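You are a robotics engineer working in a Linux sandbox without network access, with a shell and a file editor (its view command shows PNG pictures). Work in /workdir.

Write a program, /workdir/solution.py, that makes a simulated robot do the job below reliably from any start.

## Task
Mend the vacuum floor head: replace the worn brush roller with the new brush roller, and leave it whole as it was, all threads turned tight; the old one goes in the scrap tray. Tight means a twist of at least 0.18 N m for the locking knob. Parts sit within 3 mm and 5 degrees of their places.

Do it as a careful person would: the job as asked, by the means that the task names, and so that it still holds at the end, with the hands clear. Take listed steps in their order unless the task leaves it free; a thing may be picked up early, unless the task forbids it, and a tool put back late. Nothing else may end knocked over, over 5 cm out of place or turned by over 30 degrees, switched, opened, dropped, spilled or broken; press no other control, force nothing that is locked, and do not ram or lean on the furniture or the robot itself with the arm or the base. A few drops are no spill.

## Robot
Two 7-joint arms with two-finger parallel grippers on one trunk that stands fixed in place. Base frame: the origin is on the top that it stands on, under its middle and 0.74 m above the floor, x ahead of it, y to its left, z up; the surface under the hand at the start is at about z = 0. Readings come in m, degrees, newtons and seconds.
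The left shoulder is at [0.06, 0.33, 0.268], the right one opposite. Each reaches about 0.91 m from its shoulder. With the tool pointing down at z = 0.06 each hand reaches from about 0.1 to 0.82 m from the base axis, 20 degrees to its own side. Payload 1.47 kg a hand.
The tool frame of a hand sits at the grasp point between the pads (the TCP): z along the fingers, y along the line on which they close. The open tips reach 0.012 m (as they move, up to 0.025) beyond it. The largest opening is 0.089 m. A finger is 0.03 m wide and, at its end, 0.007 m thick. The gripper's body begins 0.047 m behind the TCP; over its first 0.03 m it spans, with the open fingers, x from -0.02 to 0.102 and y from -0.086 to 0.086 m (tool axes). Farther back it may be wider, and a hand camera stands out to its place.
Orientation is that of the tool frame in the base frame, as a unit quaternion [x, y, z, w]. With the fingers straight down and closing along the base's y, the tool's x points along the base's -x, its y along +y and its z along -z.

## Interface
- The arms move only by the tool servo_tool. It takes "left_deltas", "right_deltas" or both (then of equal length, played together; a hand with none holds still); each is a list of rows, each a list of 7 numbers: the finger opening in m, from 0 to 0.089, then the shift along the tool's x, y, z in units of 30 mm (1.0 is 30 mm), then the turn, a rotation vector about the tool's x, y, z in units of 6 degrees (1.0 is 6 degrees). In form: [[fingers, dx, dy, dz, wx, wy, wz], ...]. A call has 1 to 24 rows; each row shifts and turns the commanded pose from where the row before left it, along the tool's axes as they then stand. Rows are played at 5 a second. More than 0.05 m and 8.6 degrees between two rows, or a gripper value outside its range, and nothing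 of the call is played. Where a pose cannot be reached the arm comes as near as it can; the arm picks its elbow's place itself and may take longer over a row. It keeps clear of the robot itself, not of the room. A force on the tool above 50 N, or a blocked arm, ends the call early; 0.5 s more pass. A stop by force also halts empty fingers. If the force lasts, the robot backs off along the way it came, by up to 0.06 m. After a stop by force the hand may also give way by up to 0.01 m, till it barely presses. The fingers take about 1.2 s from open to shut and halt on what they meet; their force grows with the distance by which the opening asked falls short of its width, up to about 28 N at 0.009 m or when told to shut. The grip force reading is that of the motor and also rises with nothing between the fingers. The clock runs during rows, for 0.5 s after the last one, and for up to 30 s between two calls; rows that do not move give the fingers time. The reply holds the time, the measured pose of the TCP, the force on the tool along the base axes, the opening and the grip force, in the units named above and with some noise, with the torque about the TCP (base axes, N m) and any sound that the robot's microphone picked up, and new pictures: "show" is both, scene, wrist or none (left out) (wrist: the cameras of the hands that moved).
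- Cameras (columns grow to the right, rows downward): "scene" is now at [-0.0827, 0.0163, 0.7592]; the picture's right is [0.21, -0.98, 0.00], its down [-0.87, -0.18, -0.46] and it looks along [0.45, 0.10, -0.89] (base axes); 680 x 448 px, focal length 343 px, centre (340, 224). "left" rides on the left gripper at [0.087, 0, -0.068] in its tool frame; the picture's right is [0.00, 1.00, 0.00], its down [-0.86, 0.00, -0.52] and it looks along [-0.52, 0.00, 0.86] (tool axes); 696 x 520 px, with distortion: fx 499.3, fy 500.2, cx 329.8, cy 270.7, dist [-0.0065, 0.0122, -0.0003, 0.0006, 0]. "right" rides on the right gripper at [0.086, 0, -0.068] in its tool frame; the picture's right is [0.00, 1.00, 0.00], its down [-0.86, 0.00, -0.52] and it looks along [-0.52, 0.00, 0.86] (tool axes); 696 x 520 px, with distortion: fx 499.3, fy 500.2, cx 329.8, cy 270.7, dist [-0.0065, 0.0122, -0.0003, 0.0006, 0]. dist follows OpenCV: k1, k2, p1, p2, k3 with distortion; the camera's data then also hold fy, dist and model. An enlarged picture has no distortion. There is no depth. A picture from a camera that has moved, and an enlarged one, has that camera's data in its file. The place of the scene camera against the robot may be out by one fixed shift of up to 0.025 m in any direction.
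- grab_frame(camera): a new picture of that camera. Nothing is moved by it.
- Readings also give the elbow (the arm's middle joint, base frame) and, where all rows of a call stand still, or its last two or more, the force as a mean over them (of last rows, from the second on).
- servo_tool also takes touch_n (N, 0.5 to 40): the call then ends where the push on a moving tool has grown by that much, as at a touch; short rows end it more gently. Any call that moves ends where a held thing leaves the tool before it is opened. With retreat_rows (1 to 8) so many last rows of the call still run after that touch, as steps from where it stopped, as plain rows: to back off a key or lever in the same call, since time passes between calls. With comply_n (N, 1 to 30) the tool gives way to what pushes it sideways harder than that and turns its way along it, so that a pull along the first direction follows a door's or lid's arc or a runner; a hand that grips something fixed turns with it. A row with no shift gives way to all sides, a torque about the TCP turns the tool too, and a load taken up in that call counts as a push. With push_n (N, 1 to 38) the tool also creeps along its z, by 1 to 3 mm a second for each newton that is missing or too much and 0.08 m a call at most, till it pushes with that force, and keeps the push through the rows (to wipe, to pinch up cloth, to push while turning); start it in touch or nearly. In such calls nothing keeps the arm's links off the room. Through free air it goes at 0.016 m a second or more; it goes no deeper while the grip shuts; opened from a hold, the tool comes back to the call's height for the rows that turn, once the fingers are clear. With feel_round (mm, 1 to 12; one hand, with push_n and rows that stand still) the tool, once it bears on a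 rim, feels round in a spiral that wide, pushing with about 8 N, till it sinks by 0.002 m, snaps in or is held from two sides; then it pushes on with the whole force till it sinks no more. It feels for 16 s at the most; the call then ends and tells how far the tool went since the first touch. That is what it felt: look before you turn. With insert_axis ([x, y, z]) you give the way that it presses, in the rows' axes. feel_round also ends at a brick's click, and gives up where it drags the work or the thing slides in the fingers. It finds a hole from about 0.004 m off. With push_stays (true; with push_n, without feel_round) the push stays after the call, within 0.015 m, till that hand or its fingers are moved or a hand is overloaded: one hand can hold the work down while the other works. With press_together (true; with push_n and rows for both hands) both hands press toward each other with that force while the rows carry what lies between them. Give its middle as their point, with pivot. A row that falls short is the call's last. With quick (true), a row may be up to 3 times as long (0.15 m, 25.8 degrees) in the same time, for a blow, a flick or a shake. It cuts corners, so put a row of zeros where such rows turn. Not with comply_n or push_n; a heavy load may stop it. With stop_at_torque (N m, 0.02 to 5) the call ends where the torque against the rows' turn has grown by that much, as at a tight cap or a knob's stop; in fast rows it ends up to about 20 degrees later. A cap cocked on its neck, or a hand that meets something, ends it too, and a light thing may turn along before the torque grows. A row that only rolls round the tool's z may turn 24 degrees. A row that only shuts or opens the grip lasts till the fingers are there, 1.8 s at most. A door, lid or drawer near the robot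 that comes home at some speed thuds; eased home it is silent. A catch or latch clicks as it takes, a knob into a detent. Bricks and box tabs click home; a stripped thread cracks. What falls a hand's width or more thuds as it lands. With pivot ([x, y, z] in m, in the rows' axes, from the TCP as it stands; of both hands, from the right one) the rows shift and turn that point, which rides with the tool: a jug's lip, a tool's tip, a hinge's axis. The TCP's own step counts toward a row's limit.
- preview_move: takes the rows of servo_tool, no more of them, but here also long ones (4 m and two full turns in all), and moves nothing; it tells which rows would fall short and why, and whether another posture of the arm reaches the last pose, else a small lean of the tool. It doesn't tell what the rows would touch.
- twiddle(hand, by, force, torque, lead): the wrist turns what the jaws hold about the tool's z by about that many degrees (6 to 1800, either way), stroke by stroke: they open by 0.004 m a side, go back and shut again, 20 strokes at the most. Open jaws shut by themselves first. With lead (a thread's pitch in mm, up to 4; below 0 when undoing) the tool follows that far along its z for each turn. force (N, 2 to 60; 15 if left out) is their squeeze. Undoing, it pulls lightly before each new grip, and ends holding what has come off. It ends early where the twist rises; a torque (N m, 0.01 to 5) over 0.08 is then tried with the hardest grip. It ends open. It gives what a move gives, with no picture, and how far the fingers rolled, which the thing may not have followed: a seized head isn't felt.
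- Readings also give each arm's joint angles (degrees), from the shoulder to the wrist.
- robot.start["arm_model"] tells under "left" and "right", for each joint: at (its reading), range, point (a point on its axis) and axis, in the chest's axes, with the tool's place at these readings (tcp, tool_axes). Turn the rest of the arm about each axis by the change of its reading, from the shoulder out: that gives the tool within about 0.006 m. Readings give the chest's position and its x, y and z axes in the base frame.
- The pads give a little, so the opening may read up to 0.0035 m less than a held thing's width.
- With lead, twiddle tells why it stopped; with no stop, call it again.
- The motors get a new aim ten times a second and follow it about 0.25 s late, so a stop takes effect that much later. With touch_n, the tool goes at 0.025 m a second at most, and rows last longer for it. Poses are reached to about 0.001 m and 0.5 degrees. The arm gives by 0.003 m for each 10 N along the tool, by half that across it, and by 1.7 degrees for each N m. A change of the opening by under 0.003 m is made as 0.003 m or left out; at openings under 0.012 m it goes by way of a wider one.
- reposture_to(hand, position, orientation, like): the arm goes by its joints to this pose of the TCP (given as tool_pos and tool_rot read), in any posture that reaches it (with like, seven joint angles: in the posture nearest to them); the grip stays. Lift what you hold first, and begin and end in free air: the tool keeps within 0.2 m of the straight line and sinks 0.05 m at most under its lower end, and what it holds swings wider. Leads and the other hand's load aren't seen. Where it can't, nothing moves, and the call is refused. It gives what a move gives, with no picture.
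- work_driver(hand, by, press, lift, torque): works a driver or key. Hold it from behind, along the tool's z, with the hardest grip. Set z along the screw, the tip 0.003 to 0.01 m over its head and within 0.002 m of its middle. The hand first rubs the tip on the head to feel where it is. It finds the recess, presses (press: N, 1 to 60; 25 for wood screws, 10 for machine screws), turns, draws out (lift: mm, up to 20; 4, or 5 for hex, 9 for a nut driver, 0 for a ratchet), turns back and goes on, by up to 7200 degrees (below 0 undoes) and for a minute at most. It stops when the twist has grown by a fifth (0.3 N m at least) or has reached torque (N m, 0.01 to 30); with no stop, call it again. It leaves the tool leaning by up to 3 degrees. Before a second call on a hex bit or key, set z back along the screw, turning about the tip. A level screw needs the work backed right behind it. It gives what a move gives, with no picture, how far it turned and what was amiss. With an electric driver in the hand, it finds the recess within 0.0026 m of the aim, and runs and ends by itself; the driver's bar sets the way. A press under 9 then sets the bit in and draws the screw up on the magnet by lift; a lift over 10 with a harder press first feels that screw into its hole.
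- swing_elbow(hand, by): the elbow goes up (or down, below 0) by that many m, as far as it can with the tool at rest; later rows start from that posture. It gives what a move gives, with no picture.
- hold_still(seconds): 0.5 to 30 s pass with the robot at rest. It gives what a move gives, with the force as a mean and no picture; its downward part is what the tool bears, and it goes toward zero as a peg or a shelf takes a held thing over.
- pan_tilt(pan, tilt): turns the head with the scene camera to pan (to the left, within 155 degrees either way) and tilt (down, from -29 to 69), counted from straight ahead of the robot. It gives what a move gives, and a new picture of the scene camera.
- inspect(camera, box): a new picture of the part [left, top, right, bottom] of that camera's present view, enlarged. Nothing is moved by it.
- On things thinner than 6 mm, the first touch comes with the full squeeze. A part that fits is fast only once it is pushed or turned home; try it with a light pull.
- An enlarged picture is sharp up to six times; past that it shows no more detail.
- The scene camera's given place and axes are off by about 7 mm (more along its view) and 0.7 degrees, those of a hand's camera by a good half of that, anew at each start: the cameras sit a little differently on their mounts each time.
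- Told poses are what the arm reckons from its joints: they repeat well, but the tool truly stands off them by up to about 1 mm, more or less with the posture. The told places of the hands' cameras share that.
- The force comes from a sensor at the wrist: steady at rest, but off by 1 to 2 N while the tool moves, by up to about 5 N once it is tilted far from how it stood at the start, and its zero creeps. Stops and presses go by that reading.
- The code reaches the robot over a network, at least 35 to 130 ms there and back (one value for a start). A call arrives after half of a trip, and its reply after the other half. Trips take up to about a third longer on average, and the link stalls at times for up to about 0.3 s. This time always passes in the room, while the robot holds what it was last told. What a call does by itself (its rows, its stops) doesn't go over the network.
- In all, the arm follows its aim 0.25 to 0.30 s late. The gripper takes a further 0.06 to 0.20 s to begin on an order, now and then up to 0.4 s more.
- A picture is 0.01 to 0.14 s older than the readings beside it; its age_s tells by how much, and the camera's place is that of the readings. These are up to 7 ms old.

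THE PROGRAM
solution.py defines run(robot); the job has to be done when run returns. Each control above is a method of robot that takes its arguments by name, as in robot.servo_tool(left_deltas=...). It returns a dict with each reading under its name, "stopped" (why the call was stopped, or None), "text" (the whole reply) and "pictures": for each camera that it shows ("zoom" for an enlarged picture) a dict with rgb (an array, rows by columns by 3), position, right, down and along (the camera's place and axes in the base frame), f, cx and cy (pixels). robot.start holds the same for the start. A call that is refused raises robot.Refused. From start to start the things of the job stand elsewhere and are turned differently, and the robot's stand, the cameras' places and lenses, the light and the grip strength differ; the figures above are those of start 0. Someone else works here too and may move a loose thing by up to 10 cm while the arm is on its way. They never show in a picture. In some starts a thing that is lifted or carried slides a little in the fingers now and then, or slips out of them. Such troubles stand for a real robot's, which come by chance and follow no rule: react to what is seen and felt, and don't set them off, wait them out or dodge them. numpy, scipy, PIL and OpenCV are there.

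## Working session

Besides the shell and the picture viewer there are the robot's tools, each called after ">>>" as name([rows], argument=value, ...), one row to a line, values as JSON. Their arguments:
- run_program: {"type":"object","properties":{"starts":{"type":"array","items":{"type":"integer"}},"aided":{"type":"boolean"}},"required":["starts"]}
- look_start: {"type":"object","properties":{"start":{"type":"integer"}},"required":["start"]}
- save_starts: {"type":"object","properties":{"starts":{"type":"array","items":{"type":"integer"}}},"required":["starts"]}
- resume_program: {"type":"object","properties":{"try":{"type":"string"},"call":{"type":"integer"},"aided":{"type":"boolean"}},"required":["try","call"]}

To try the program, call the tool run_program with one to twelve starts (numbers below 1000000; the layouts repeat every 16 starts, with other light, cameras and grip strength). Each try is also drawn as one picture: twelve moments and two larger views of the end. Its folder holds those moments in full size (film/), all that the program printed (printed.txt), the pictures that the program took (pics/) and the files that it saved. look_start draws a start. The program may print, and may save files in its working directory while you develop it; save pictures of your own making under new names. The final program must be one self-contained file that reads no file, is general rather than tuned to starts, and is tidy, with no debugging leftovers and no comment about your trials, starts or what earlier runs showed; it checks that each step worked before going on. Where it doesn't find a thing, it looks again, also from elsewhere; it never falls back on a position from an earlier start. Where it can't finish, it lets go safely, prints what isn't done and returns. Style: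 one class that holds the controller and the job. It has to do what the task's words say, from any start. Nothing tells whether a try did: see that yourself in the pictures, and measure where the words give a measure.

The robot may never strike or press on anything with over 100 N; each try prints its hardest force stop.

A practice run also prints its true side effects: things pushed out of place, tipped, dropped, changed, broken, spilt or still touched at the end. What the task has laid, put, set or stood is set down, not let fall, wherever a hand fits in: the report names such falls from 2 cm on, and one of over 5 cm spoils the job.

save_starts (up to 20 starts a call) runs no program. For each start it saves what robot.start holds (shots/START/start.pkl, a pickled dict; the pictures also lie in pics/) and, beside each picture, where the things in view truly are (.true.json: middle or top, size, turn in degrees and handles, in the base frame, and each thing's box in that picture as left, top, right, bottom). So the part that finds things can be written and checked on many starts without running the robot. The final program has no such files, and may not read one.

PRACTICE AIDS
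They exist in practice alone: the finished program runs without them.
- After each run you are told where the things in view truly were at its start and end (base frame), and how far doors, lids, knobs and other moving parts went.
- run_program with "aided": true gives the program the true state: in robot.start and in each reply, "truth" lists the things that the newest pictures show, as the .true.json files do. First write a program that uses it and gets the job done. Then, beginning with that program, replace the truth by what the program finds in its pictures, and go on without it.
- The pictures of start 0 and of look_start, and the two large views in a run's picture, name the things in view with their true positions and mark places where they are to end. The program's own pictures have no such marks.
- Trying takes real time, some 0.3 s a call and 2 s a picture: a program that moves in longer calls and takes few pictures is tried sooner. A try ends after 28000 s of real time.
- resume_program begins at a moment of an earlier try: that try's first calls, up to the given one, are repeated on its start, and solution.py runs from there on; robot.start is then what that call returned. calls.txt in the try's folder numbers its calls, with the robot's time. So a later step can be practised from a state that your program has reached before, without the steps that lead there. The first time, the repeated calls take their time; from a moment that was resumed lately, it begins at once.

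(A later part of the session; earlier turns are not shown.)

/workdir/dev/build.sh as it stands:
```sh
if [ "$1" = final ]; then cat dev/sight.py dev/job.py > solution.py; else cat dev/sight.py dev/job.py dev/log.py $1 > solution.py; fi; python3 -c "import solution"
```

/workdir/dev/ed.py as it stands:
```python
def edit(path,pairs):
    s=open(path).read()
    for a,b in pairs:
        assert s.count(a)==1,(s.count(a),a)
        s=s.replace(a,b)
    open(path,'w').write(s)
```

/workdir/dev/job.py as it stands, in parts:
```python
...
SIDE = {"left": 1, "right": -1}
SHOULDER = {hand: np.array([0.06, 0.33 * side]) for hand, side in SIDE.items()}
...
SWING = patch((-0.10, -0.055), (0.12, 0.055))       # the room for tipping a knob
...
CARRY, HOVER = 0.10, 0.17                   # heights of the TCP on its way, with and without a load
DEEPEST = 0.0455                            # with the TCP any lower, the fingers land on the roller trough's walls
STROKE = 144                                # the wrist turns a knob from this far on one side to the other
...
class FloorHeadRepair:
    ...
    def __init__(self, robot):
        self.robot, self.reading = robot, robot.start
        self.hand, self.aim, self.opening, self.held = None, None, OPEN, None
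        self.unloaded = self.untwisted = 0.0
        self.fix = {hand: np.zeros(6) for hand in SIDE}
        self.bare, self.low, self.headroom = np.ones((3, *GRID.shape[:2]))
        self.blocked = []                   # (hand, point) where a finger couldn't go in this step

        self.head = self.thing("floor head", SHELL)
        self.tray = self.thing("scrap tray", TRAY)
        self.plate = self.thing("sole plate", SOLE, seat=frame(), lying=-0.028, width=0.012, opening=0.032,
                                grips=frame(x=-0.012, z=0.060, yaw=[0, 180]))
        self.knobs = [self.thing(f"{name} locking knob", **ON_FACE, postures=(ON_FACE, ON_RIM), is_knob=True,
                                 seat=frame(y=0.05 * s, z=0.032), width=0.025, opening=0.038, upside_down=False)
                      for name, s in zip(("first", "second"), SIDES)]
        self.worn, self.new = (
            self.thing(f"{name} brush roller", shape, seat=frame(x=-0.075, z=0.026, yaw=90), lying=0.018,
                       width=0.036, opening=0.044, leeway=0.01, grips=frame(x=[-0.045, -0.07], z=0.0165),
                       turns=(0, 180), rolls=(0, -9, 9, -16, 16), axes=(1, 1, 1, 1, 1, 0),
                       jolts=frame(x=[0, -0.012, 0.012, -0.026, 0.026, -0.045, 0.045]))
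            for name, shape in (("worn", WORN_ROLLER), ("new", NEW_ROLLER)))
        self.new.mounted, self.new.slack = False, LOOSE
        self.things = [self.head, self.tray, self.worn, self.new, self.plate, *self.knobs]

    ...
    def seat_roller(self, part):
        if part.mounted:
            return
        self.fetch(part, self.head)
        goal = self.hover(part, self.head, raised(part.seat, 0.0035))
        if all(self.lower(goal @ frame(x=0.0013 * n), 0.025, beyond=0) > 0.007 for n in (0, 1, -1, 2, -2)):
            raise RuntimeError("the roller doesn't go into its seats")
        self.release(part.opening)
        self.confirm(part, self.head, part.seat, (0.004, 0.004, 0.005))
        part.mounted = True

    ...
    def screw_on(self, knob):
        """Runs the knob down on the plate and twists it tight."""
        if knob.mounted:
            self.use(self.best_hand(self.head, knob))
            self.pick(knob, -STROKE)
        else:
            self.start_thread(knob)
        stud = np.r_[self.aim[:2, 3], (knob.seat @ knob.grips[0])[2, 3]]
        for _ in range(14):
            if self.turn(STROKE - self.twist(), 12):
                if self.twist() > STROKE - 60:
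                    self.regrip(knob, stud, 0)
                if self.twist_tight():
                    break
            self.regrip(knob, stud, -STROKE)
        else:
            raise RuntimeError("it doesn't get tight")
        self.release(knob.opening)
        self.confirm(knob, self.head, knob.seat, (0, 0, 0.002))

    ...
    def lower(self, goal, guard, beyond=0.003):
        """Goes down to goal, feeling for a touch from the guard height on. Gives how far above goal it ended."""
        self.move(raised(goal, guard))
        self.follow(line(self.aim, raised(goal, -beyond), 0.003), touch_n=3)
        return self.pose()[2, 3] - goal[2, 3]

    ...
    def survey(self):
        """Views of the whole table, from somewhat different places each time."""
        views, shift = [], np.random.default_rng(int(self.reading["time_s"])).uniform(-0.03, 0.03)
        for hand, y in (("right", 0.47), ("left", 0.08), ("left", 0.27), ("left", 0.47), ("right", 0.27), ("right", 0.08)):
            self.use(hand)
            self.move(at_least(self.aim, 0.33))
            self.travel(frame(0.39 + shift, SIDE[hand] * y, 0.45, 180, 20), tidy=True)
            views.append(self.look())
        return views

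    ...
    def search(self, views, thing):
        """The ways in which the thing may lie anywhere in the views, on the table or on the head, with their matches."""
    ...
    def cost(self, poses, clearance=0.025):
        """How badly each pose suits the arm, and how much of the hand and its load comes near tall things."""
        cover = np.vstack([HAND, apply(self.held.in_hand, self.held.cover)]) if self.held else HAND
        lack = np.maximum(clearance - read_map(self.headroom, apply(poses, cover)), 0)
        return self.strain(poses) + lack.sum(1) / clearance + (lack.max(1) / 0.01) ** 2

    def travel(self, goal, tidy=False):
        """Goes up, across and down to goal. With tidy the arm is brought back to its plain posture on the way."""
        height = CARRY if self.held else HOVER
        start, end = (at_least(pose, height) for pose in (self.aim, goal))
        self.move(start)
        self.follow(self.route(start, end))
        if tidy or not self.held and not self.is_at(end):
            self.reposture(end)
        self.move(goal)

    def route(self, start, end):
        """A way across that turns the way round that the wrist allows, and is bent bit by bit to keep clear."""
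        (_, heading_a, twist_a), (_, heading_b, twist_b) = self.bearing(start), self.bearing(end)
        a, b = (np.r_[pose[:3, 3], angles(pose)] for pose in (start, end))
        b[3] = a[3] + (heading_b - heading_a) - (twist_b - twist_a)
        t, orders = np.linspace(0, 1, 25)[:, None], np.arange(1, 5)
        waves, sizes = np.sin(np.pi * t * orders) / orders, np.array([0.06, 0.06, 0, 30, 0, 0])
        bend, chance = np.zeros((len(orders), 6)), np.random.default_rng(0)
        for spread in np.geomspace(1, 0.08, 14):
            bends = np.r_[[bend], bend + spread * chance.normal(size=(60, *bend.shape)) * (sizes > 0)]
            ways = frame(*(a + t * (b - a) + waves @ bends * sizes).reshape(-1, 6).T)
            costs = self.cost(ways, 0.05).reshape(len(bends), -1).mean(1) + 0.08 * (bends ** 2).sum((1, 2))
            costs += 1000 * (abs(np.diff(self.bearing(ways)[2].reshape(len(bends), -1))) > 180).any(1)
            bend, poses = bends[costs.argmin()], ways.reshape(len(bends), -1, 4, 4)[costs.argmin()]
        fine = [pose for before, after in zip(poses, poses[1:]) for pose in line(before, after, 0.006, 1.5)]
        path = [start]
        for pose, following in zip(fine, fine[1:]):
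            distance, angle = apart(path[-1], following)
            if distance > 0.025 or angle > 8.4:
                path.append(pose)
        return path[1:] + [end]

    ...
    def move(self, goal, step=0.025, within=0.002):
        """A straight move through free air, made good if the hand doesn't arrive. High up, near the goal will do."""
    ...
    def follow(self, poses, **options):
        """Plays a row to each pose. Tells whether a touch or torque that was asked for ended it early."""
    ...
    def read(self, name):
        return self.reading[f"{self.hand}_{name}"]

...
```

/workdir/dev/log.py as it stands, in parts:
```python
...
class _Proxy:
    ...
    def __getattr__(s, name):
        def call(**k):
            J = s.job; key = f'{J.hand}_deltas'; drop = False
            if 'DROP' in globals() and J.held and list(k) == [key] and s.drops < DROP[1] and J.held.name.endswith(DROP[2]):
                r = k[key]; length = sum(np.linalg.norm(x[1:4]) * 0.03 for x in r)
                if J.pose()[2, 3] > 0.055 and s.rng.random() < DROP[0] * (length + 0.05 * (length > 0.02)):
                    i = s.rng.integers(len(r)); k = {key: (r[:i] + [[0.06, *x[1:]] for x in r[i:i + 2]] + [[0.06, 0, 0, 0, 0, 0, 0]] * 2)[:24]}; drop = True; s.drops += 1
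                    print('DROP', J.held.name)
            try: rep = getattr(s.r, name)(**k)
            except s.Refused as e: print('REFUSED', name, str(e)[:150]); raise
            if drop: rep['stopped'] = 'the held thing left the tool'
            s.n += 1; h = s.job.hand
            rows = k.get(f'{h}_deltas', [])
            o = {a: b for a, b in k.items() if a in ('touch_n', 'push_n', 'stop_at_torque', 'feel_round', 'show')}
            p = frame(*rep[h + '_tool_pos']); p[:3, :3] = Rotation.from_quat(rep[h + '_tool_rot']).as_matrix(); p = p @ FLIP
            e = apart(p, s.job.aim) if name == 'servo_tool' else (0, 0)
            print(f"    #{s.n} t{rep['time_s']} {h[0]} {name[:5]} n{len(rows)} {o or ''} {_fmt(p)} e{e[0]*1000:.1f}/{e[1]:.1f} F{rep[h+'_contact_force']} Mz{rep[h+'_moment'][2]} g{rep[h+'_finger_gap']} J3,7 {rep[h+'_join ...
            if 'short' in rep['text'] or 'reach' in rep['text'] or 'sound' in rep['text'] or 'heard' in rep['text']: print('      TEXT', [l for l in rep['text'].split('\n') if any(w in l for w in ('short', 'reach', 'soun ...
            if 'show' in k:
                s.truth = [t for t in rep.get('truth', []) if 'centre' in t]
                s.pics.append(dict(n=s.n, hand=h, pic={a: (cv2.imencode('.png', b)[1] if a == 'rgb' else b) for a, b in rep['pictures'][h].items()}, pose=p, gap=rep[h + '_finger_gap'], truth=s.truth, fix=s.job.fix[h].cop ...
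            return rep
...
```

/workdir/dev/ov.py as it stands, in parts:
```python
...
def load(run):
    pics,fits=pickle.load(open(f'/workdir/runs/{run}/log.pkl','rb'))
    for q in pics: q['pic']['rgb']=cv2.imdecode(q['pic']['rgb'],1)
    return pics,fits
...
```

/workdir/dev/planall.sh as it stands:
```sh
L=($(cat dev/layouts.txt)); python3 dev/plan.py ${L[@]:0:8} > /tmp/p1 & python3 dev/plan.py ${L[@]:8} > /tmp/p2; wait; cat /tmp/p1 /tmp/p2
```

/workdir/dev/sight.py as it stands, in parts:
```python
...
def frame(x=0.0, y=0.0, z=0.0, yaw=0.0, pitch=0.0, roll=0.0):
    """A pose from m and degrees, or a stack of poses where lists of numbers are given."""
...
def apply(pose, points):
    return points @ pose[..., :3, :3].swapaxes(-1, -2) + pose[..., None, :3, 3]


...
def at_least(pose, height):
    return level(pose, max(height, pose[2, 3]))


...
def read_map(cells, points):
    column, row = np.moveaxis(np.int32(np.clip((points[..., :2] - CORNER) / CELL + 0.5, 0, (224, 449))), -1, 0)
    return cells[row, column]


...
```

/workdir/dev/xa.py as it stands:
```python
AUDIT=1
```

```bash
cd /workdir; python3 dev/sum.py 034_start76 365 395 | cut -c1-200; grep -n "^    #30[147] " runs/034_start76/log.txt | cut -c1-400; ls runs/034_start76 runs/034_start76/film; cat /tmp/o.py | head -30
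```

```text
#365 l n3 (337.6 341.5 78.4|149.9 -0.1 0.3) e0.7/0.1 F[0.2 0.9 1.0] Mz0.01 g0.0439 J3,7 4.6,-34.8
#366 l n1 (337.8 341.4 78.6|149.9 -0.1 0.3) e0.7/0.1 F[0.1 1.1 0.5] Mz0.01 g0.054 J3,7 4.6,-34.8
#367 l n5 (337.6 341 169.9|149.9 -0.1 0.3) e0.5/0 F[-0.1 0.6 0.7] Mz0 g0.054 J3,7 3.6,-34.7
> pick new R
#368 l n4 (374.6 321.2 189.0|150.3 -0.2 0.1) e1.4/0.4 F[-0.1 0.5 0.7] Mz0.01 g0.0888 J3,7 6.2,-31
#369 l repos n0 (374 321.3 190.3|149.9 0.1 -0.3) e0.0/0 F[-0.6 0.5 0.5] Mz0.01 g0.0888 J3,7 -14.5,-21.3
#370 l n2 L (373.9 321.3 190.1|149.9 0.1 -0.3) e0.4/0.3 F[-0.4 0.6 0.7] Mz0.02 g0.0888 J3,7 -14.4,-21.3
fit new R v1 m0.99 (298.6 363.2 18.0|150.1 0 0) moved 1.6 err [-0.4 0.2 0. ]
#371 l n5 (337.5 340.8 83.9|149.9 -0.1 -0.1) e0.6/0.3 F[-0.2 0.9 0.7] Mz0 g0.0437 J3,7 -18.2,-23.6
#372 l n2 L (337.6 340.6 84.3|149.9 0 -0.1) e0.3/0.2 F[-0.3 0.6 1.1] Mz0 g0.0437 J3,7 -18.1,-23.5
fit new R v1 m0.99 (298.9 362.8 18.7|150.1 -0.2 0) moved 0.9 err [-0.1 -0.2 0.7]
> lower
#373 l n1 (337.6 340.6 65.0|150 -0.1 -0.1) e0.5/0.1 F[-0.4 0.9 0.9] Mz0.01 g0.0437 J3,7 -18.9,-23.9
#374 l n10 {touch_n: 3} (337.8 340.3 34.9|150 -0.1 -0.1) e0.2/0.1 F[-0.5 0.9 0.8] Mz0.01 g0.0437 J3,7 -20.0,-25.1
short -0.2
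#375 l n2 L (337.8 340.2 35.0|149.9 0 -0.1) e0.2/0.3 F[-0.4 0.6 0.7] Mz0.01 g0.0437 J3,7 -20.0,-25.1
fit new R v1 m1.00 (298.7 362.6 18.5|150.1 0 0) moved 0.3 err [-0.3 -0.4 0.5]
#376 l n1 (337.7 340.2 35.1|149.9 -0.1 -0.1) e0.3/0.2 F[-0.6 0.7 0.9] Mz0.01 g0.036 J3,7 -20.0,-25.1
in_hand (45 0 -16.6|0 0 0.1)
> lift new R
#377 l n5 {touch_n: 4.5} (337.4 339.8 60.4|150 0 -0.1) e0.8/0.2 F[0.0 0.7 -0.5] Mz0.01 g0.036 J3,7 -18.8,-24
#378 l n2 (337.7 340 100.5|149.9 0.1 0) e0.6/0.4 F[-0.4 0.8 -0.6] Mz0.02 g0.036 J3,7 -17.2,-23.4
> hover new R head
#379 l n13 (174.6 113.4 120.1|82.9 0.3 0.1) e0.6/0.4 F[0.0 1.0 -0.9] Mz0.01 g0.036 J3,7 3.0,-37.3
#380 l n2 L (175 113.7 119.8|83 0.2 0.1) e0.3/0.3 F[-0.1 0.8 -0.7] Mz0 g0.036 J3,7 3.0,-37.3
> track_held
fit new R v1 m1.00 (179.8 158 103.5|83 0.1 0.2) moved 0.8 err [-0.2 -0. 0.5]
in_hand (45 0 -16.6|0 0 0.1)
fit head v1 m0.85 (259.2 187.1 0.0|-6.6 0 0) moved 1.8 err [-1.4 0.5 -0. ]
#381 l n2 (179 150.6 109.2|83.4 0.1 -0.1) e1.0/0.1 F[-0.2 0.9 -0.9] Mz0.02 g0.036 J3,7 0.5,-40.4
> lower
#382 l n2 (178.7 150.9 71.5|83.4 0.1 -0.2) e0.9/0.2 F[-0.5 0.8 -0.2] Mz0.01 g0.036 J3,7 0.6,-40.4
#383 l n9 {touch_n: 3} (179.5 150.5 45.9|83.3 0 -0.2) e0.4/0.2 F[0.1 0.9 -0.7] Mz04 g0.036 J3,7 0.6,-40.6
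short -0.1
> release
#384 l n1 (179.5 150.5 46.0|83.4 0.1 -0.2) e0.4/0.2 F[-0.2 0.9 0.5] Mz0.02 g0.0439 J3,7 0.6,-40.6
#385 l n3 (179.2 150.8 85.8|83.4 0.1 -0.2) e0.4/0.2 F[-0.1 0.8 0.7] Mz0.01 g0.0439 J3,7 0.6,-40.6
> confirm new R head
#386 l n5 (174.3 110.5 189.6|83.4 0.1 -0.4) e1.0/0.3 F[-0.1 0.7 0.6] Mz0 g0.0888 J3,7 3.8,-36.5
#387 l n2 L (174.5 110.7 189.2|83.3 0 -0.3) e1.0/0.3 F[-0.4 0.9 0.3] Mz0 g0.0888 J3,7 3.7,-36.6
fit head v1 m0.88 (259.4 187.3 0.0|-6.7 0 0) moved 0.4 err [-0.1 0.8 -0. ]
fit new R v1 m0.55 (185.4 194.8 26.5|83.4 0 0) moved 1.4 err [-0.6 0.8 0.5]
fit new R v1 m0.47 (185.4 194.8 26.4|83.3 0 0) moved 1.4 err [-0.6 0.8 0.4]
fit new R v1 m0.49 (185.4 194.8 26.4|83.4 0 0) moved 10.8 err [-0.6 0.8 0.4]
fit new R v1 m0.47 (185.4 194.9 26.4|83.4 0 0) moved 13.2 err [-0.6 0.9 0.4]
fit new R v1 m0.57 (185.4 194.7 26.5|83.3 0 0) moved 24.7 err [-0.6 0.7 0.5]
fit new R v1 m0.22 (189.2 196.4 79.8|83.1 0 0) moved 59.6 err [ 3.2 2.4 53.8]
fit new R v1 m0.02 (182.7 170.7 26.5|83.2 0 0) moved 19.6 err [ -3.3 -23.3 0.5]
fit new R v1 m0.10 (190.2 234.2 27.0|83.1 0 0) moved 6.7 err [ 4.2 40.2 1. ]
> attempt plate put the plate back
#388 l n23 (389.3 470.4 419.5|-179.8 19.9 0) e0.9/0.2 F[-1.1 0.6 -0.2] Mz02 g0.0888 J3,7 -24.0,-9.9
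#389 l repos n0 (390.7 469.9 419.8|-179.9 20.1 0.1) e0.0/0 F[-1.0 0.7 0.1] Mz03 g0.0888 J3,7 -0.1,-29.9
> pick plate
#390 r n24 (433.5 -122.9 261.3|-129.8 6.2 -0.2) e0.7/0.3 F[-0.3 -0.2 0.3] Mz0 g0.0888 J3,7 31.7,-31.7
#391 r n8 (323 -56.5 189.9|-105.1 0.1 0.1) e0.5/0.2 F[0.2 -0.1 0.1] Mz02 g0.0888 J3,7 41.3,-41.3
#392 r repos n0 (323.7 -56.8 190.0|-105 0.1 -0.1) e0.0/0 F[-0.1 -0.3 0.1] Mz01 g0.0888 J3,7 -2.4,-28.5
#393 r n2 L (323.6 -56.8 189.9|-105 0.2 -0.1) e0.4/0.3 F[-0.2 -0.1 0.1] Mz01 g0.0888 J3,7 -2.3,-28.5
fit plate v1 m0.74 (316 -86.3 -28.0|75.2 0 0) moved 2.3 err [0.2 0.2 0. ]
#394 r n5 (313.2 -98.1 82.3|-105.1 -0.1 -0.2) e0.4/0.4 F[-0.1 -0.2 0.1] Mz01 g0.0317 J3,7 -3.9,-32
#395 r n2 L (312.6 -98.5 82.2|-105 0 -0.2) e0.7/0.2 F[0.0 -0.1 0.0] Mz0 g0.0317 J3,7 -3.9,-31.9
fit plate v1 m0.76 (315.5 -86.5 -28.0|75.1 0 0) moved 0.6 err [-0.3 0. 0. ]
> lower
542:    #301 t569.6 r servo n24  (273.0 -300.0 349.2|-73.3 14.7 0.2) e139.3/55.9 F[0.0, 0.0, 0.1] Mz0.0 g0.0888 J3,7 -30.4,-72.9 stopped in row 17 (right hand): the arm was blocked (forearm on something outside); the co
547:    #304 t574.8 r servo n24  (273.5 -322.5 354.6|-75.8 14.5 0.5) e236.4/69.7 F[-0.1, -0.1, 0.2] Mz-0.01 g0.0888 J3,7 -30.0,-76.3 stopped in row 3 (right hand): the arm was blocked; the commanded pose is now the measured
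552:    #307 t579.5 r servo n24  (340.9 -430.0 361.8|-84.7 14.7 0.1) e86.0/93.9 F[-0.1, -0.2, 0.2] Mz-0.01 g0.0888 J3,7 -44.9,-85.7 stopped in row 8 (right hand): the arm was blocked (forearm on something outside); the com
runs/034_start76:
calls.txt
film
film.png
log.pkl
log.txt
map.png
pics
printed.txt
solution.py
states.pkl

runs/034_start76/film:
00_0s.png
01_36s.png
02_79s.png
03_133s.png
04_193s.png
05_270s.png
06_380s.png
07_528s.png
08_690s.png
09_868s.png
10_1021s.png
11_1183s.png
import sys; sys.path.insert(0,'/workdir/dev')
from ov import *
# run name first last : single-view fits of that thing
pics,fits=load(sys.argv[1]); Q={q['n']:q for q in pics}; ims=[]
for spec in sys.argv[2:]:
    name,a,b=spec.split(':')
    for n in sorted({f['n'] for f in fits if int(a)<=f['n']<=int(b) and f['nv']==1 and name in f['name']}):
        f=max([f for f in fits if f['n']==n and name in f['name']],key=lambda f:f['match']); v=view_of(Q[n])
        im=draw(v,f['shape'],f['pose'],f['behind'],f['before']); cv2.putText(im,f"{n} {f['name']} {f['match']:.2f}",(5,22),0,0.8,(255,0,0),2); ims.append(im)
print(len(ims)); ims=ims[:12]
cv2.imwrite('/tmp/a.png',tile(ims,2 if len(ims)<5 else 3 if len(ims)<10 else 4,1 if len(ims)<5 else 0.75 if len(ims)<10 else 0.6))
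```

View /workdir/runs/034_start76/film.png

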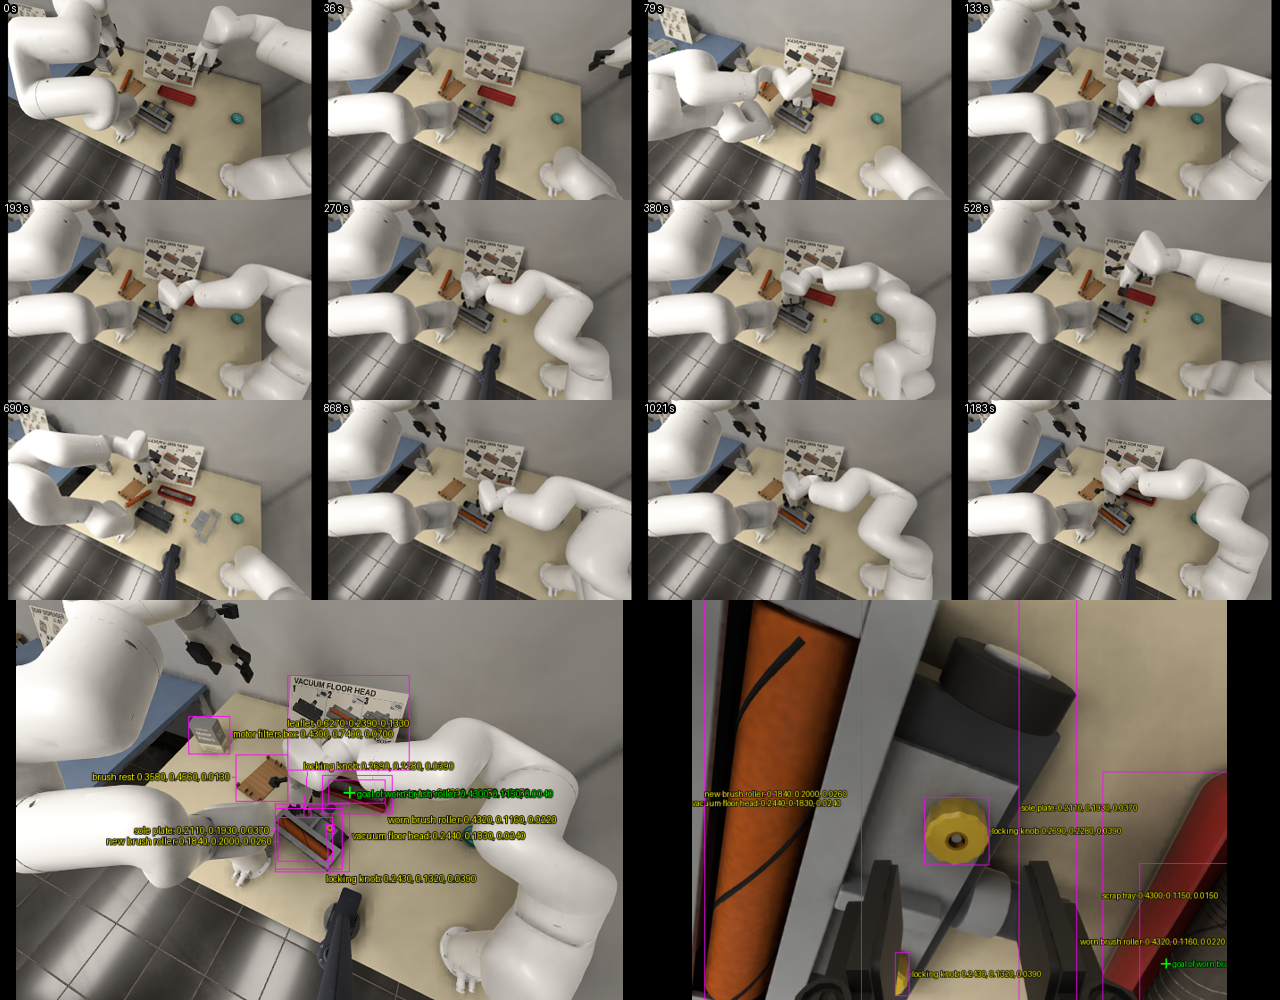

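```bash
cd /workdir; grep -l "blocked" runs/0[23]*/log.txt; python3 - <<'E'
import glob,re
for f in sorted(glob.glob('runs/03[0-4]_*/log.txt'))+sorted(glob.glob('runs/027_*/log.txt')):
    t=open(f).read()
    m=re.search(r'> hover new brush roller floor head(.*?)> attempt sole',t,re.S)
    if m:
        s=re.findall(r'short (-?[\d.]+)',m.group(1))
        if len(s)>1: print(f,s)
E
cat > dev/x40.py <<'E'
def go(J, px):
    r = px.r
    s = r.start
    print({k: s[k] for k in s if k.startswith('right_')})
    for pan, tilt in ((-60, 30), (-110, 30), (-85, 10)):
        rep = r.pan_tilt(pan=pan, tilt=tilt)
        cv2.imwrite(f'pan{pan}.png', rep['pictures']['scene']['rgb'][..., ::-1])
E
sh dev/build.sh dev/x40.py; sed -n 298,303p runs/034_start76/calls.txt | cut -c1-150
```

```text
runs/028_start4/log.txt
runs/032_start38/log.txt
runs/032_start41/log.txt
runs/033_start54/log.txt
runs/034_start76/log.txt
runs/030_start17/log.txt ['15.7', '16.1', '-0.1']
runs/030_start19/log.txt ['15.6', '16.9', '-0.1']
runs/030_start21/log.txt ['16.3', '16.2', '-0.3']
runs/032_start32/log.txt ['-0.4', '-0.2', '15.8', '0.6']
runs/032_start35/log.txt ['-0.6', '17.4', '0.9']
runs/032_start38/log.txt ['0.3', '-0.6', '-1.0']
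runs/032_start40/log.txt ['0.1', '0.9']
runs/032_start41/log.txt ['-0.1', '-0.1', '17.1', '-0.1', '0.2', '-0.1', '0.1', '-0.1', '0.4', '16.2', '0.3', '-0.7', '0.4', '-0.1', '-0.2', '1.6']
runs/032_start43/log.txt ['-0.7', '-0.6']
runs/032_start46/log.txt ['0.1', '17.1', '17.6', '-0.0']
runs/033_start55/log.txt ['17.7', '-0.3']
runs/033_start57/log.txt ['-0.4', '-0.4']
runs/033_start58/log.txt ['18.3', '17.6', '0.5']
runs/034_start72/log.txt ['17.7', '-0.4']
runs/034_start76/log.txt ['16.5', '15.3', '16.3', '20.9', '15.1', '2.1', '-0.2', '-0.1']
runs/027_start12/log.txt ['19.3', '0.6', '0.2', '2.0']
runs/027_start4/log.txt ['-0.2', '1.8']
runs/027_start8/log.txt ['19.6', '1.1', '0.2', '2.1']
298 561.8 s servo_tool
299 563.1 s servo_tool
300 564.6 s servo_tool
301 569.6 s servo_tool
302 570.5 s servo_tool
303 571.3 s servo_tool
```

>>> resume_program(try="034_start76", call=301, aided=true)

```text
start 76: the program ran to its end; ended at 575 s after 3 calls; force stops 0; side effects: none; picture: runs/035_start76/film.png
truly, at the start (base frame, m): vacuum floor head middle [0.248, 0.191, 0.024], turned -99.0 degrees; new brush roller middle [0.416, 0.541, 0.021], turned -167.0 degrees; sole plate middle [0.215, 0.196, 0.037], turned -99.0 degrees; locking knob middle [0.268, 0.238, 0.039], turned -99.0 degrees; locking knob middle [0.252, 0.139, 0.039], turned -99.0 degrees; worn brush roller middle [0.185, 0.201, 0.026], turned -99.0 degrees; scrap tray top [0.43, 0.115, 0.004], turned 180.0 degrees; scrap tray middle [0.43, 0.115, 0.015], turned 180.0 degrees; leaflet middle [0.627, 0.239, 0.133], turned -83.0 degrees; brush rest middle [0.358, 0.456, 0.013], turned -104.0 degrees; motor filters box middle [0.43, 0.74, 0.07], turned -78.0 degrees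; wheel wax tin lid middle [0.41, -0.32, 0.027], turned -90.0 degrees; wheel wax tin middle [0.41, -0.32, 0.013], turned -90.0 degrees
truly, at the end (base frame, m): vacuum floor head middle [0.248, 0.19, 0.024], turned -97.0 degrees; new brush roller middle [0.416, 0.541, 0.021], turned -167.0 degrees; sole plate middle [0.304, -0.131, 0.009], turned -15.0 degrees; wheel wax tin lid middle [0.41, -0.32, 0.027], turned -90.0 degrees; wheel wax tin middle [0.41, -0.32, 0.013], turned -90.0 degrees; brush rest middle [0.358, 0.456, 0.013], turned -104.0 degrees; motor filters box middle [0.43, 0.74, 0.07], turned -78.0 degrees
{'right_tool_pos': [0.2728, -0.2998, 0.3491], 'right_tool_rot': [0.592, 0.796, 0.078, -0.102], 'right_contact_force': [0.0, 0.0, 0.1], 'right_moment':
```

```bash
cd /workdir; ls runs/035_start76; cat runs/035_start76/printed.txt | cut -c1-700; cat runs/035_start76/log.txt | cut -c1-900; grep -h "blocked" runs/028_start4/log.txt runs/032_start38/log.txt runs/032_start41/log.txt runs/033_start54/log.txt | cut -c1-260
```

```text
calls.txt
film
film.png
log.pkl
log.txt
pan-110.png
pan-60.png
pan-85.png
pics
printed.txt
solution.py
{'right_tool_pos': [0.2728, -0.2998, 0.3491], 'right_tool_rot': [0.592, 0.796, 0.078, -0.102], 'right_contact_force': [0.0, 0.0, 0.1], 'right_moment':

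{'right_tool_pos': [0.2728, -0.2998, 0.3491], 'right_tool_rot': [0.592, 0.796, 0.078, -0.102], 'right_contact_force': [0.0, 0.0, 0.1], 'right_moment': [0.01, 0.01, 0.0], 'right_finger_gap': 0.0888, 'right_grasp_force': 0.1, 'right_joint angles': [52.4, -62.9, -30.4, 135.5, -13.1, 98.1, -72.9], 'right_elbow': [-0.065, -0.5369, 0.4419]}
    #468 t890.2 r servo n11  (190.3 107.1 187.2|-138.5 -0.3 0.1) e54.4/3.5 F[-1.0, 0.3, 0.3] Mz-0.02 g0.0884 J3,7 -0.2,31.8 stopped in row 11 (left hand): the arm was blocked (arm near the other arm); the commanded
While trying to screw the second locking knob on tight: stopped in row 11 (left hand): the arm was blocked (arm near the other arm); the commanded pose is now the measured one
    #497 t934.2 r servo n13  (194.1 126.1 189.2|-136.9 -0.3 0.0) e40.8/1.9 F[-1.3, -0.5, 0.2] Mz0.0 g0.0884 J3,7 0.8,30.6 stopped in row 13 (left hand): the arm was blocked (arm near the other arm); the commanded
While trying to screw the second locking knob on tight: stopped in row 13 (left hand): the arm was blocked (arm near the other arm); the commanded pose is now the measured one
    #522 t1001.3 r servo n4  (201.4 172.8 164.7|-130.3 0.4 -0.2) e28.2/0.6 F[-0.2, -0.3, 0.5] Mz-0.01 g0.0888 J3,7 -6.9,23.2 stopped in row 4 (left hand): the arm was blocked (arm near the other arm); the commanded 
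While trying to screw the second locking knob on tight: stopped in row 4 (left hand): the arm was blocked (arm near the other arm); the commanded pose is now the measured one
    #302 t556.5 r servo n5  (219.2 189.8 154.5|-111.1 0.7 -0.2) e38.3/0.8 F[-0.2, -0.1, 1.5] Mz0.0 g0.0889 J3,7 9.7,6.3 stopped in row 5 (left hand): the arm was blocked (arm near the other arm); the commanded 
While trying to lay the new roller in its seats: stopped in row 5 (left hand): the arm was blocked (arm near the other arm); the commanded pose is now the measured one
    #331 t601.6 r servo n5  (219.9 191.5 156.6|-111.5 0.3 0.1) e35.8/0.4 F[0.0, -0.3, 1.2] Mz0.0 g0.0889 J3,7 21.8,10.5 stopped in row 5 (left hand): the arm was blocked (arm near the other arm); the commanded 
While trying to lay the new roller in its seats: stopped in row 5 (left hand): the arm was blocked (arm near the other arm); the commanded pose is now the measured one
    #360 t647.6 r servo n5  (220.8 194.2 158.7|-111.3 -1.5 -0.2) e32.0/0.6 F[0.0, -0.3, 1.2] Mz-0.01 g0.0889 J3,7 33.4,13.6 stopped in row 5 (left hand): the arm was blocked (arm near the other arm); the commanded 
While trying to lay the new roller in its seats: stopped in row 5 (left hand): the arm was blocked (arm near the other arm); the commanded pose is now the measured one
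    #391 t695.2 r servo n5  (220.5 193.8 163.9|-111.8 0.4 0.2) e28.3/0.5 F[0.1, -0.6, 1.2] Mz-0.01 g0.0889 J3,7 45.7,18.5 stopped in row 5 (left hand): the arm was blocked (arm near the other arm); the commanded 
While trying to lay the new roller in its seats: stopped in row 5 (left hand): the arm was blocked (arm near the other arm); the commanded pose is now the measured one
    #445 t854.0 r servo n4  (204.5 173.9 170.1|-123.2 0.1 -0.1) e21.7/0.7 F[0.5, -0.2, 0.6] Mz0.01 g0.0887 J3,7 9.6,19.0 stopped in row 4 (left hand): the arm was blocked (arm near the other arm); the commanded 
```

```bash
cd /workdir; python3 -c "
import cv2,numpy as np
cv2.imwrite('/tmp/a.png',np.hstack([cv2.imread(f'runs/035_start76/pan{p}.png') for p in (-60,-110)]))"; sed -n 1,30p dev/off.py; python3 - <<'E'
import pickle
s=pickle.load(open('/workdir/shots/0/start.pkl','rb')) if __import__('os').path.exists('/workdir/shots/0/start.pkl') else None
print(s['arm_model']['right'] if s else None)
E
```

```text
"""offline job object: J,pics,fits=offline(run,step)"""
import sys,pickle; sys.path.insert(0,'/workdir/dev')
from ov import *
exec(open('/workdir/dev/job.py').read())
def offline(run,step):
    pics,fits=load(run); S=pickle.load(open(f'/workdir/runs/{run}/states.pkl','rb'))[step]
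    J=FloorHeadRepair(SimpleNamespace(start={},Refused=KeyError)); J.__dict__.update(S['job']); [t.__dict__.update(d) for t,d in zip(J.things,S['things'])]
    return J,{q['n']:q for q in pics},fits
def fmt(p): return '(%.1f %.1f %.1f|%.1f %.1f %.1f)' % (*(p[:3, 3] * 1000), *angles(p))
{'at': [30.27, -4.04, 0.09, 116.13, -0.07, 67.86, -149.59], 'range': [[-175.0, 175.0], [-116.0, 118.0], [-175.0, 175.0], [-3.0, 181.0], [-175.0, 175.0], [-95.0, 178.0], [-175.0, 175.0]], 'point': [[0.06, -0.33, 0.0], [0.06, -0.33, 0.0], [0.0422, -0.3404, 0.2923], [0.0874, -0.3139, 0.296], [0.3864, -0.1388, 0.239], [0.3864, -0.1388, 0.239], [0.4521, -0.1004, 0.1421]], 'axis': [[0.0, 0.0, 1.0], [-0.5041, 0.8637, 0.0], [-0.0608, -0.0355, 0.9975], [-0.5054, 0.8629, -0.0001], [0.7996, 0.4683, -0.3761], [-0.5058, 0.8627, -0.0012], [0.0013, -0.0006, -1.0]], 'slides': [False, False, False, False, False, False, False], 'tcp': [0.4522, -0.1005, -0.0077], 'tool_axes': [[-1.0, 0.0004, -0.0013], [0.0004, 1.0, -0.0006], [0.0013, -0.0006, -1.0]]}
```

View /tmp/a.png

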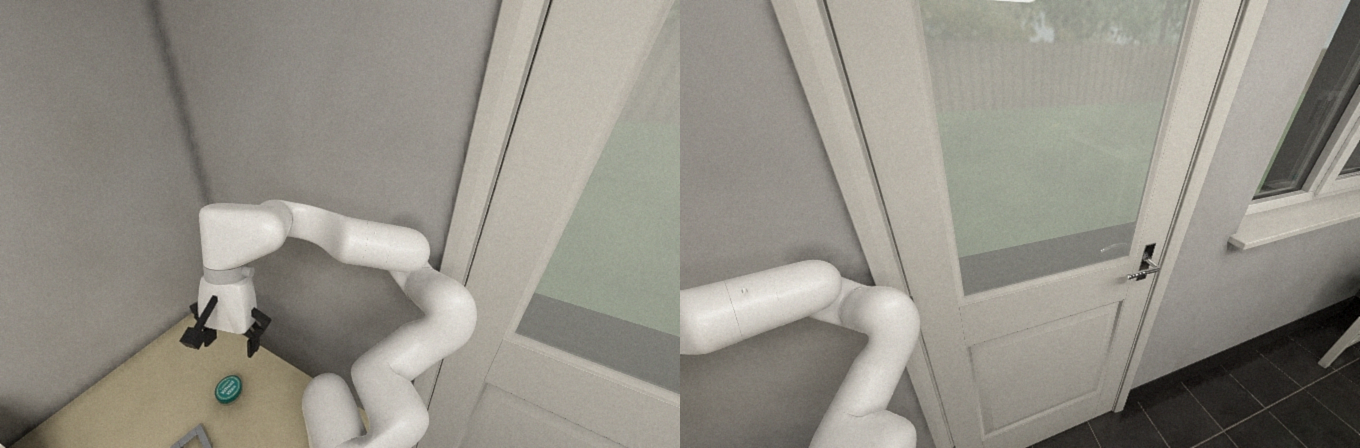

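```bash
cd /workdir; cp dev/job.py dev/job_034.bak; python3 dev/sum.py 034_start69 420 445 | cut -c1-190; sed -n 80,120p dev/log.py
```

```text
#420 r n13 (196.6 105.1 64.3|32.5 0 0.1) e1.8/0.2 F[-0.2 -0.2 0.7] Mz06 g0.0361 J3,7 19.5,-134.5
#421 r n2 (196.6 104.9 64.2|32.3 0 0.1) e1.7/0.1 F[0.0 -0.1 0.7] Mz06 g0.0361 J3,7 19.4,-134.4
#422 r n1 (196.7 105.2 62.5|32.3 0 0.1) e0.4/0.1 F[-0.2 0.1 0.5] Mz06 g0.0361 J3,7 19.4,-134.3
#423 r n1 (196.6 104.8 63.1|32.3 0.1 0) e0.6/0.1 F[0.0 -0.4 0.8] Mz06 g0.0255 J3,7 19.4,-134.4
#424 r n24 {stop_at_torque: 0.1} (196.7 104.8 62.2|-173.7 0.1 0.1) e0.5/72.4 F[0.5 -0.1 0.0] Mz-0.12 g0.0249 J3,7 -4.9,65.1 STOP20 the torque grew by the amount asked; th
> twist_tight
#425 r n2 (196.7 106.8 62.2|-175.9 0.1 0) e5.2/0.8 F[-0.8 -1.6 9.7] Mz0.21 g0.0249 J3,7 -5.0,67.3
#426 r n2 (196.6 106.6 62.1|-178.9 0.2 -0.3) e6.0/1 F[-0.4 -2.7 11.7] Mz0.29 g0.0249 J3,7 -5.3,70.1
#427 r n2 (196.7 106.8 62.0|178.3 0.5 0) e6.4/1 F[-0.6 -3.1 11.1] Mz0.37 g0.0253 J3,7 -5.7,73.3
#428 r n2 (196.3 104.9 61.9|177.6 0.3 0.1) e0.4/0.4 F[-0.8 0.2 1.4] Mz0.05 g0.0253 J3,7 -5.8,73.9
-> True
> release
#429 r n1 (196.3 104.9 61.9|177.1 0.3 0.1) e0.4/0.3 F[-0.5 -0.4 0.7] Mz05 g0.0381 J3,7 -5.9,74.4
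#430 r n3 (195.9 104.6 102.3|177.1 0.3 0.1) e0.9/0.3 F[-0.2 -0.1 0.4] Mz06 g0.0381 J3,7 -5.8,75.2
> confirm 2K head
#431 r n4 (236.4 102.9 190.3|177.1 0.1 0) e0.3/0.2 F[-0.3 0.4 0.4] Mz06 g0.0889 J3,7 -7.0,70.6
#432 r n2 L (236.3 103 190.2|177.1 0.2 0) e0.4/0.2 F[-0.4 0.4 0.4] Mz06 g0.0889 J3,7 -7.0,70.6
fit head v1 m0.91 (190.8 54 0.0|-4.6 0 0) moved 8.6 err [-1.8 -1. -0. ]
fit 2K v1 m0.96 (194.8 103.8 29.8|-4.6 0 0) moved 2.2 err [-2.2 -1.2 -2.2]
!! screw the 2K on tight: the 2K doesnt sit in its place
> let_go
#433 r n1 (236.3 103 190.2|177.1 0.2 0) e0.4/0.2 F[-0.3 0.5 0.4] Mz06 g0.0889 J3,7 -7.0,70.6
#434 r n1 (236.3 103 190.2|177.1 0.2 0) e0.0/0 F[-0.3 0.5 0.4] Mz06 g0.0889 J3,7 -7.0,70.6
> seek 2K
#435 r n12 (193.8 83.6 284.6|-91.9 19.9 -0.2) e0.5/0.5 F[-0.4 0.1 0.3] Mz08 g0.0889 J3,7 -17.2,-15.6
#436 r n2 L (194.2 83.2 284.9|-92.3 19.9 -0.2) e0.3/0.3 F[0.0 0.0 0.5] Mz06 g0.0889 J3,7 -17.2,-15.5
#437 r n8 (254.5 143.2 275.8|-147.1 -0.5 0.1) e0.9/0.5 F[0.3 -0.2 0.5] Mz06 g0.0889 J3,7 -11.4,33.5
#438 r n2 L (254.5 143.1 276.0|-147 -0.5 0) e0.8/0.5 F[0.2 -0.3 0.8] Mz06 g0.0889 J3,7 -11.5,33.4
fit 2K v2 m0.98 (195.8 103.8 32.3|0 0 0) moved 34.1 err [-1.2 -1.2 0.3]
fit 2K v2 m0.97 (187.4 4.3 32.2|0 0 0) moved 36.9 err [-0.6 -0.7 0.2]
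fit 2K v2 m0.98 (195.8 103.8 32.3|0 0 0) moved 2.3 err [-1.2 -1.2 0.3]
fit 2K v2 m0.96 (187.4 4.4 32.3|0 0 0) moved 2.4 err [-0.6 -0.6 0.3]
fit 2K v2 m0.98 (195.7 103.8 32.3|-4.6 0 0) moved 1 err [-1.3 -1.2 0.3]
fit 2K v2 m0.98 (195.7 103.8 32.3|-4.6 0 0) moved 1 err [-1.3 -1.2 0.3]
fit 2K v2 m0.74 (195.5 102.5 32.5|5.4 0 0) moved 20.5 err [-1.5 -2.5 -6.5]
fit 2K v2 m0.91 (188.7 6.2 41.9|12.2 0 0) moved 31.4 err [0.7 1.2 2.9]
fit 2K v2 m0.65 (200.1 105 44.4|8.2 0 0) moved 3.6 err [ 3.1 -0. 5.4]
fit 2K v2 m0.96 (196 103.6 39.1|-2.8 0 0) moved 6.8 err [-1. -1.4 0.1]
fit 2K v2 m0.96 (188.6 5.3 40.8|4.8 0 0) moved 4.7 err [0.6 0.3 1.8]
fit 2K v2 m0.96 (196 103.5 37.7|-4.1 0 0) moved 5.8 err [-1. -1.5 -1.3]
fit 2K v2 m0.96 (196 103.5 37.7|-4.1 0 0) moved 5.8 err [-1. -1.5 -1.3]
> pick 2K
#439 r n24 (178.8 91.5 189.9|36.7 0.1 -0.1) e0.3/0.2 F[-0.4 0.2 0.0] Mz06 g0.0889 J3,7 -2.7,-142.4
#440 r repos n0 (179.2 91.7 190.2|36.6 0.1 -0.1) e0.0/0 F[-0.4 0.2 0.1] Mz06 g0.0889 J3,7 -2.7,-142.3
#441 r n2 L (179.2 91.7 190.2|36.6 0.1 -0.1) e0.5/0.2 F[-0.4 0.3 0.0] Mz06 g0.0889 J3,7 -2.7,-142.3
fit head v1 m0.90 (191.4 54.1 0.0|-4.6 0 0) moved 0.7 err [-1.1 -0.9 -0. ]
#442 r n4 (195.6 103.7 112.5|36.7 0.3 -0.1) e0.3/0.3 F[-0.3 0.3 0.3] Mz05 g0.0381 J3,7 -2.5,-144.5
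#443 r n2 L (195.7 103.8 112.5|36.7 0.1 -0.1) e0.3/0.2 F[0.0 0.2 0.3] Mz05 g0.0381 J3,7 -2.6,-144.4
fit head v1 m0.86 (191.2 54.1 0.0|-4.6 0 0) moved 0.3 err [-1.4 -0.9 -0. ]
> lower
#444 r n1 (195 104 92.4|36.7 0.1 -0.1) e0.2/0.2 F[0.3 -0.2 0.5] Mz05 g0.0381 J3,7 -2.2,-144.4
#445 r n10 {touch_n: 3} (195.1 104.1 62.1|36.7 0.1 -0.1) e0.4/0.2 F[-0.2 -0.1 0.7] Mz05 g0.0381 J3,7 -1.7,-144.5
short -0.4
            for knob in J.knobs:
                if not knob.mounted: continue
                J.use(J.best_hand(J.head, knob)); J.pick(knob, 0); T = []
                J.bear(0, 12)
                for _ in range(9): J.bear(-3, 13); T.append(round(J.untwisted - J.read('moment')[2], 2))
                J.ease(); J.release(knob.opening); print('  AUDIT', T)
    except SystemExit: pass
    except Exception:
        traceback.print_exc(file=sys.stdout)
    finally:
        pickle.dump((px.pics, fits), open('log.pkl', 'wb')); sys.stdout.close(); sys.stdout = out
        L = [l for l in open('log.txt') if not l.startswith((' ', '>'))]
        print(''.join(l[:150].rstrip() + '\n' for l in L[-2:]))
```

```bash
cd /workdir; cat > /tmp/e.py <<'E'
import sys; sys.path.insert(0,'/workdir/dev')
from ed import edit
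edit('/workdir/dev/job.py',[
("""opening=0.032,
                                grips=""","""opening=0.032,
                                leeway=0.006, grips="""),
("""        if all(self.lower(goal @ frame(x=0.0013 * n), 0.025, beyond=0) > 0.007 for n in (0, 1, -1, 2, -2)):""",
"""        if all(self.lower(goal @ frame(x=0.0006 * n), 0.025, beyond=0) > 0.007 for n in (0, -2, 2, -1, 1, -3, 3, -4, 4)):"""),
("(0, 0, 0.002))","(0, 0, 0.003))"),
("""        self.follow(self.route(start, end))
""","""        route = self.route(start, end)
        for first in range(0, len(route), 6):
            self.follow(route[first:first + 6])
            self.tuck_elbow()
"""),
("""    def route(self, start, end):""",'''    def tuck_elbow(self):
        """Raises an elbow that has drifted out to the side, where a wall may stand."""
        if SIDE[self.hand] * (self.read("elbow")[1] - SHOULDER[self.hand][1]) > 0.1:
            try:
                self.reading = self.robot.swing_elbow(hand=self.hand, by=0.15)
            except self.robot.Refused:
                pass

    def route(self, start, end):'''),
("""        lack = np.maximum(clearance - read_map(self.headroom, apply(poses, cover)), 0)
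""","""        lack = np.maximum(clearance - read_map(self.headroom, apply(poses, cover)), 0) * (poses[:, 2, 3:] < ABOVE_ALL)
"""),
("""DEEPEST = 0.0455 ""","""ABOVE_ALL = 0.32                            # from this height on, the hand passes over whatever stands on the table
DEEPEST = 0.0455 """),
("self.move(at_least(self.aim, 0.33))","self.move(at_least(self.aim, ABOVE_ALL + 0.01))"),
])
edit('/workdir/dev/log.py',[("{(rep['stopped'] or '')[:90]}\")","E{np.round(np.array(rep[h+'_elbow'])*1000).astype(int).tolist()} {(rep['stopped'] or '')[:90]}\")"),
("            if 'short' in rep['text'] or","            if name == 'swing_elbow': print('      SWING', rep['text'][:200].replace('\\n', ' '))\n            if 'short' in rep['text'] or")])
E
python3 /tmp/e.py; sh dev/build.sh dev/xa.py; bash dev/planall.sh 2>&1 | tail -40 | cut -c1-200
```

```text
0 box 34 s8 | leaf 68 s10 | wall 114 s6 | strain 5 s3 r (277.5 15.6 112.5|93.8 l(284 492|-60 r-137 l43
1 box 122 s7 | leaf 73 s4 | wall 110 s6 | strain 5 s3 l (400.0 45.6 112.5|-3.9 l(316 -164|-90 r-98 l82
2 box 29 s7 | leaf 43 s6 | wall 104 s6 | strain 12 s7 l (301.7 469.1 76.6|25.4 0 r(316 -180|-75 r-133 l47
3 box 96 s7 | leaf 24 s5 | wall 107 s5 | strain 5 s3 r (286.8 30.2 112.5|93.8 r(444 -180|-105 r-128 l52
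4 box 99 s7 | leaf 53 s9 | wall 108 s9 | strain 5 s4 l (354.4 159.7 67.5|-66.0 l(332 -164|-90 r-100 l80
5 box 218 s7 | leaf 33 s5 | wall 139 s6 | strain 20 s7 r (129.6 15.9 110.0|94.4 r(332 -68|180 r94 r94
6 box 58 s7 | leaf 55 s5 | wall 182 s7 | strain 17 s4 r (190.9 150.5 67.5|38.8 r(300 -100|90 r114 l114
7 box 82 s7 | leaf 13 s5 | wall 78 s5 | strain 7 s6 r (183.9 1.1 84.0|99.0 r(524 -436|-30 r99 l99
8 box 46 s8 | leaf 33 s5 | wall 110 s5 | strain 6 s4 r (294.6 -327.8 77.5|-35.5 r(492 92|30 r125 r125
9 box 0 s7 | leaf 26 s7 | wall 94 s7 | strain 16 s6 r (228.9 203.1 190.0|-114.6 r(332 -68|105 r-115 l-115
10 box 53 s7 | leaf 0 s6 | wall 123 s7 | strain 17 s6 r (136.7 -9.1 92.5|94.5 r(236 -116|90 r95 l95
11 box 28 s5 | leaf 26 s6 | wall 105 s6 | strain 5 s4 r (349.7 97.6 112.5|91.9 l(268 540|-75 r-128 l52
12 box 72 s7 | leaf 46 s7 | wall 91 s7 | strain 15 s4 r (267.8 237.9 112.5|105.9 r(316 -100|75 l81 l81
13 box 37 s8 | leaf 20 s6 | wall 115 s6 | strain 5 s3 r (231.2 7.4 102.5|99.1 l(300 476|-30 r-126 l-126
14 box 50 s7 | leaf 28 s5 | wall 123 s5 | strain 8 s9 l (209.2 -151.3 190.0|105.0 r(428 -180|-105 r-115 l-115
15 box 37 s7 | leaf 27 s5 | wall 105 s9 | strain 10 s6 r (167.4 0.8 100.0|95.7 r(348 -180|-90 r96 l96
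```

```bash
cd /workdir; cat > /tmp/e.py <<'E'
import sys; sys.path.insert(0,'/workdir/dev')
from ed import edit
edit('/workdir/dev/job.py',[
("""            self.follow(route[first:first + 6])
""","""            if self.follow(route[first:first + 6]):
                break
"""),
])
E
python3 /tmp/e.py; sh dev/build.sh dev/xa.py
```

```text
(no output)
```

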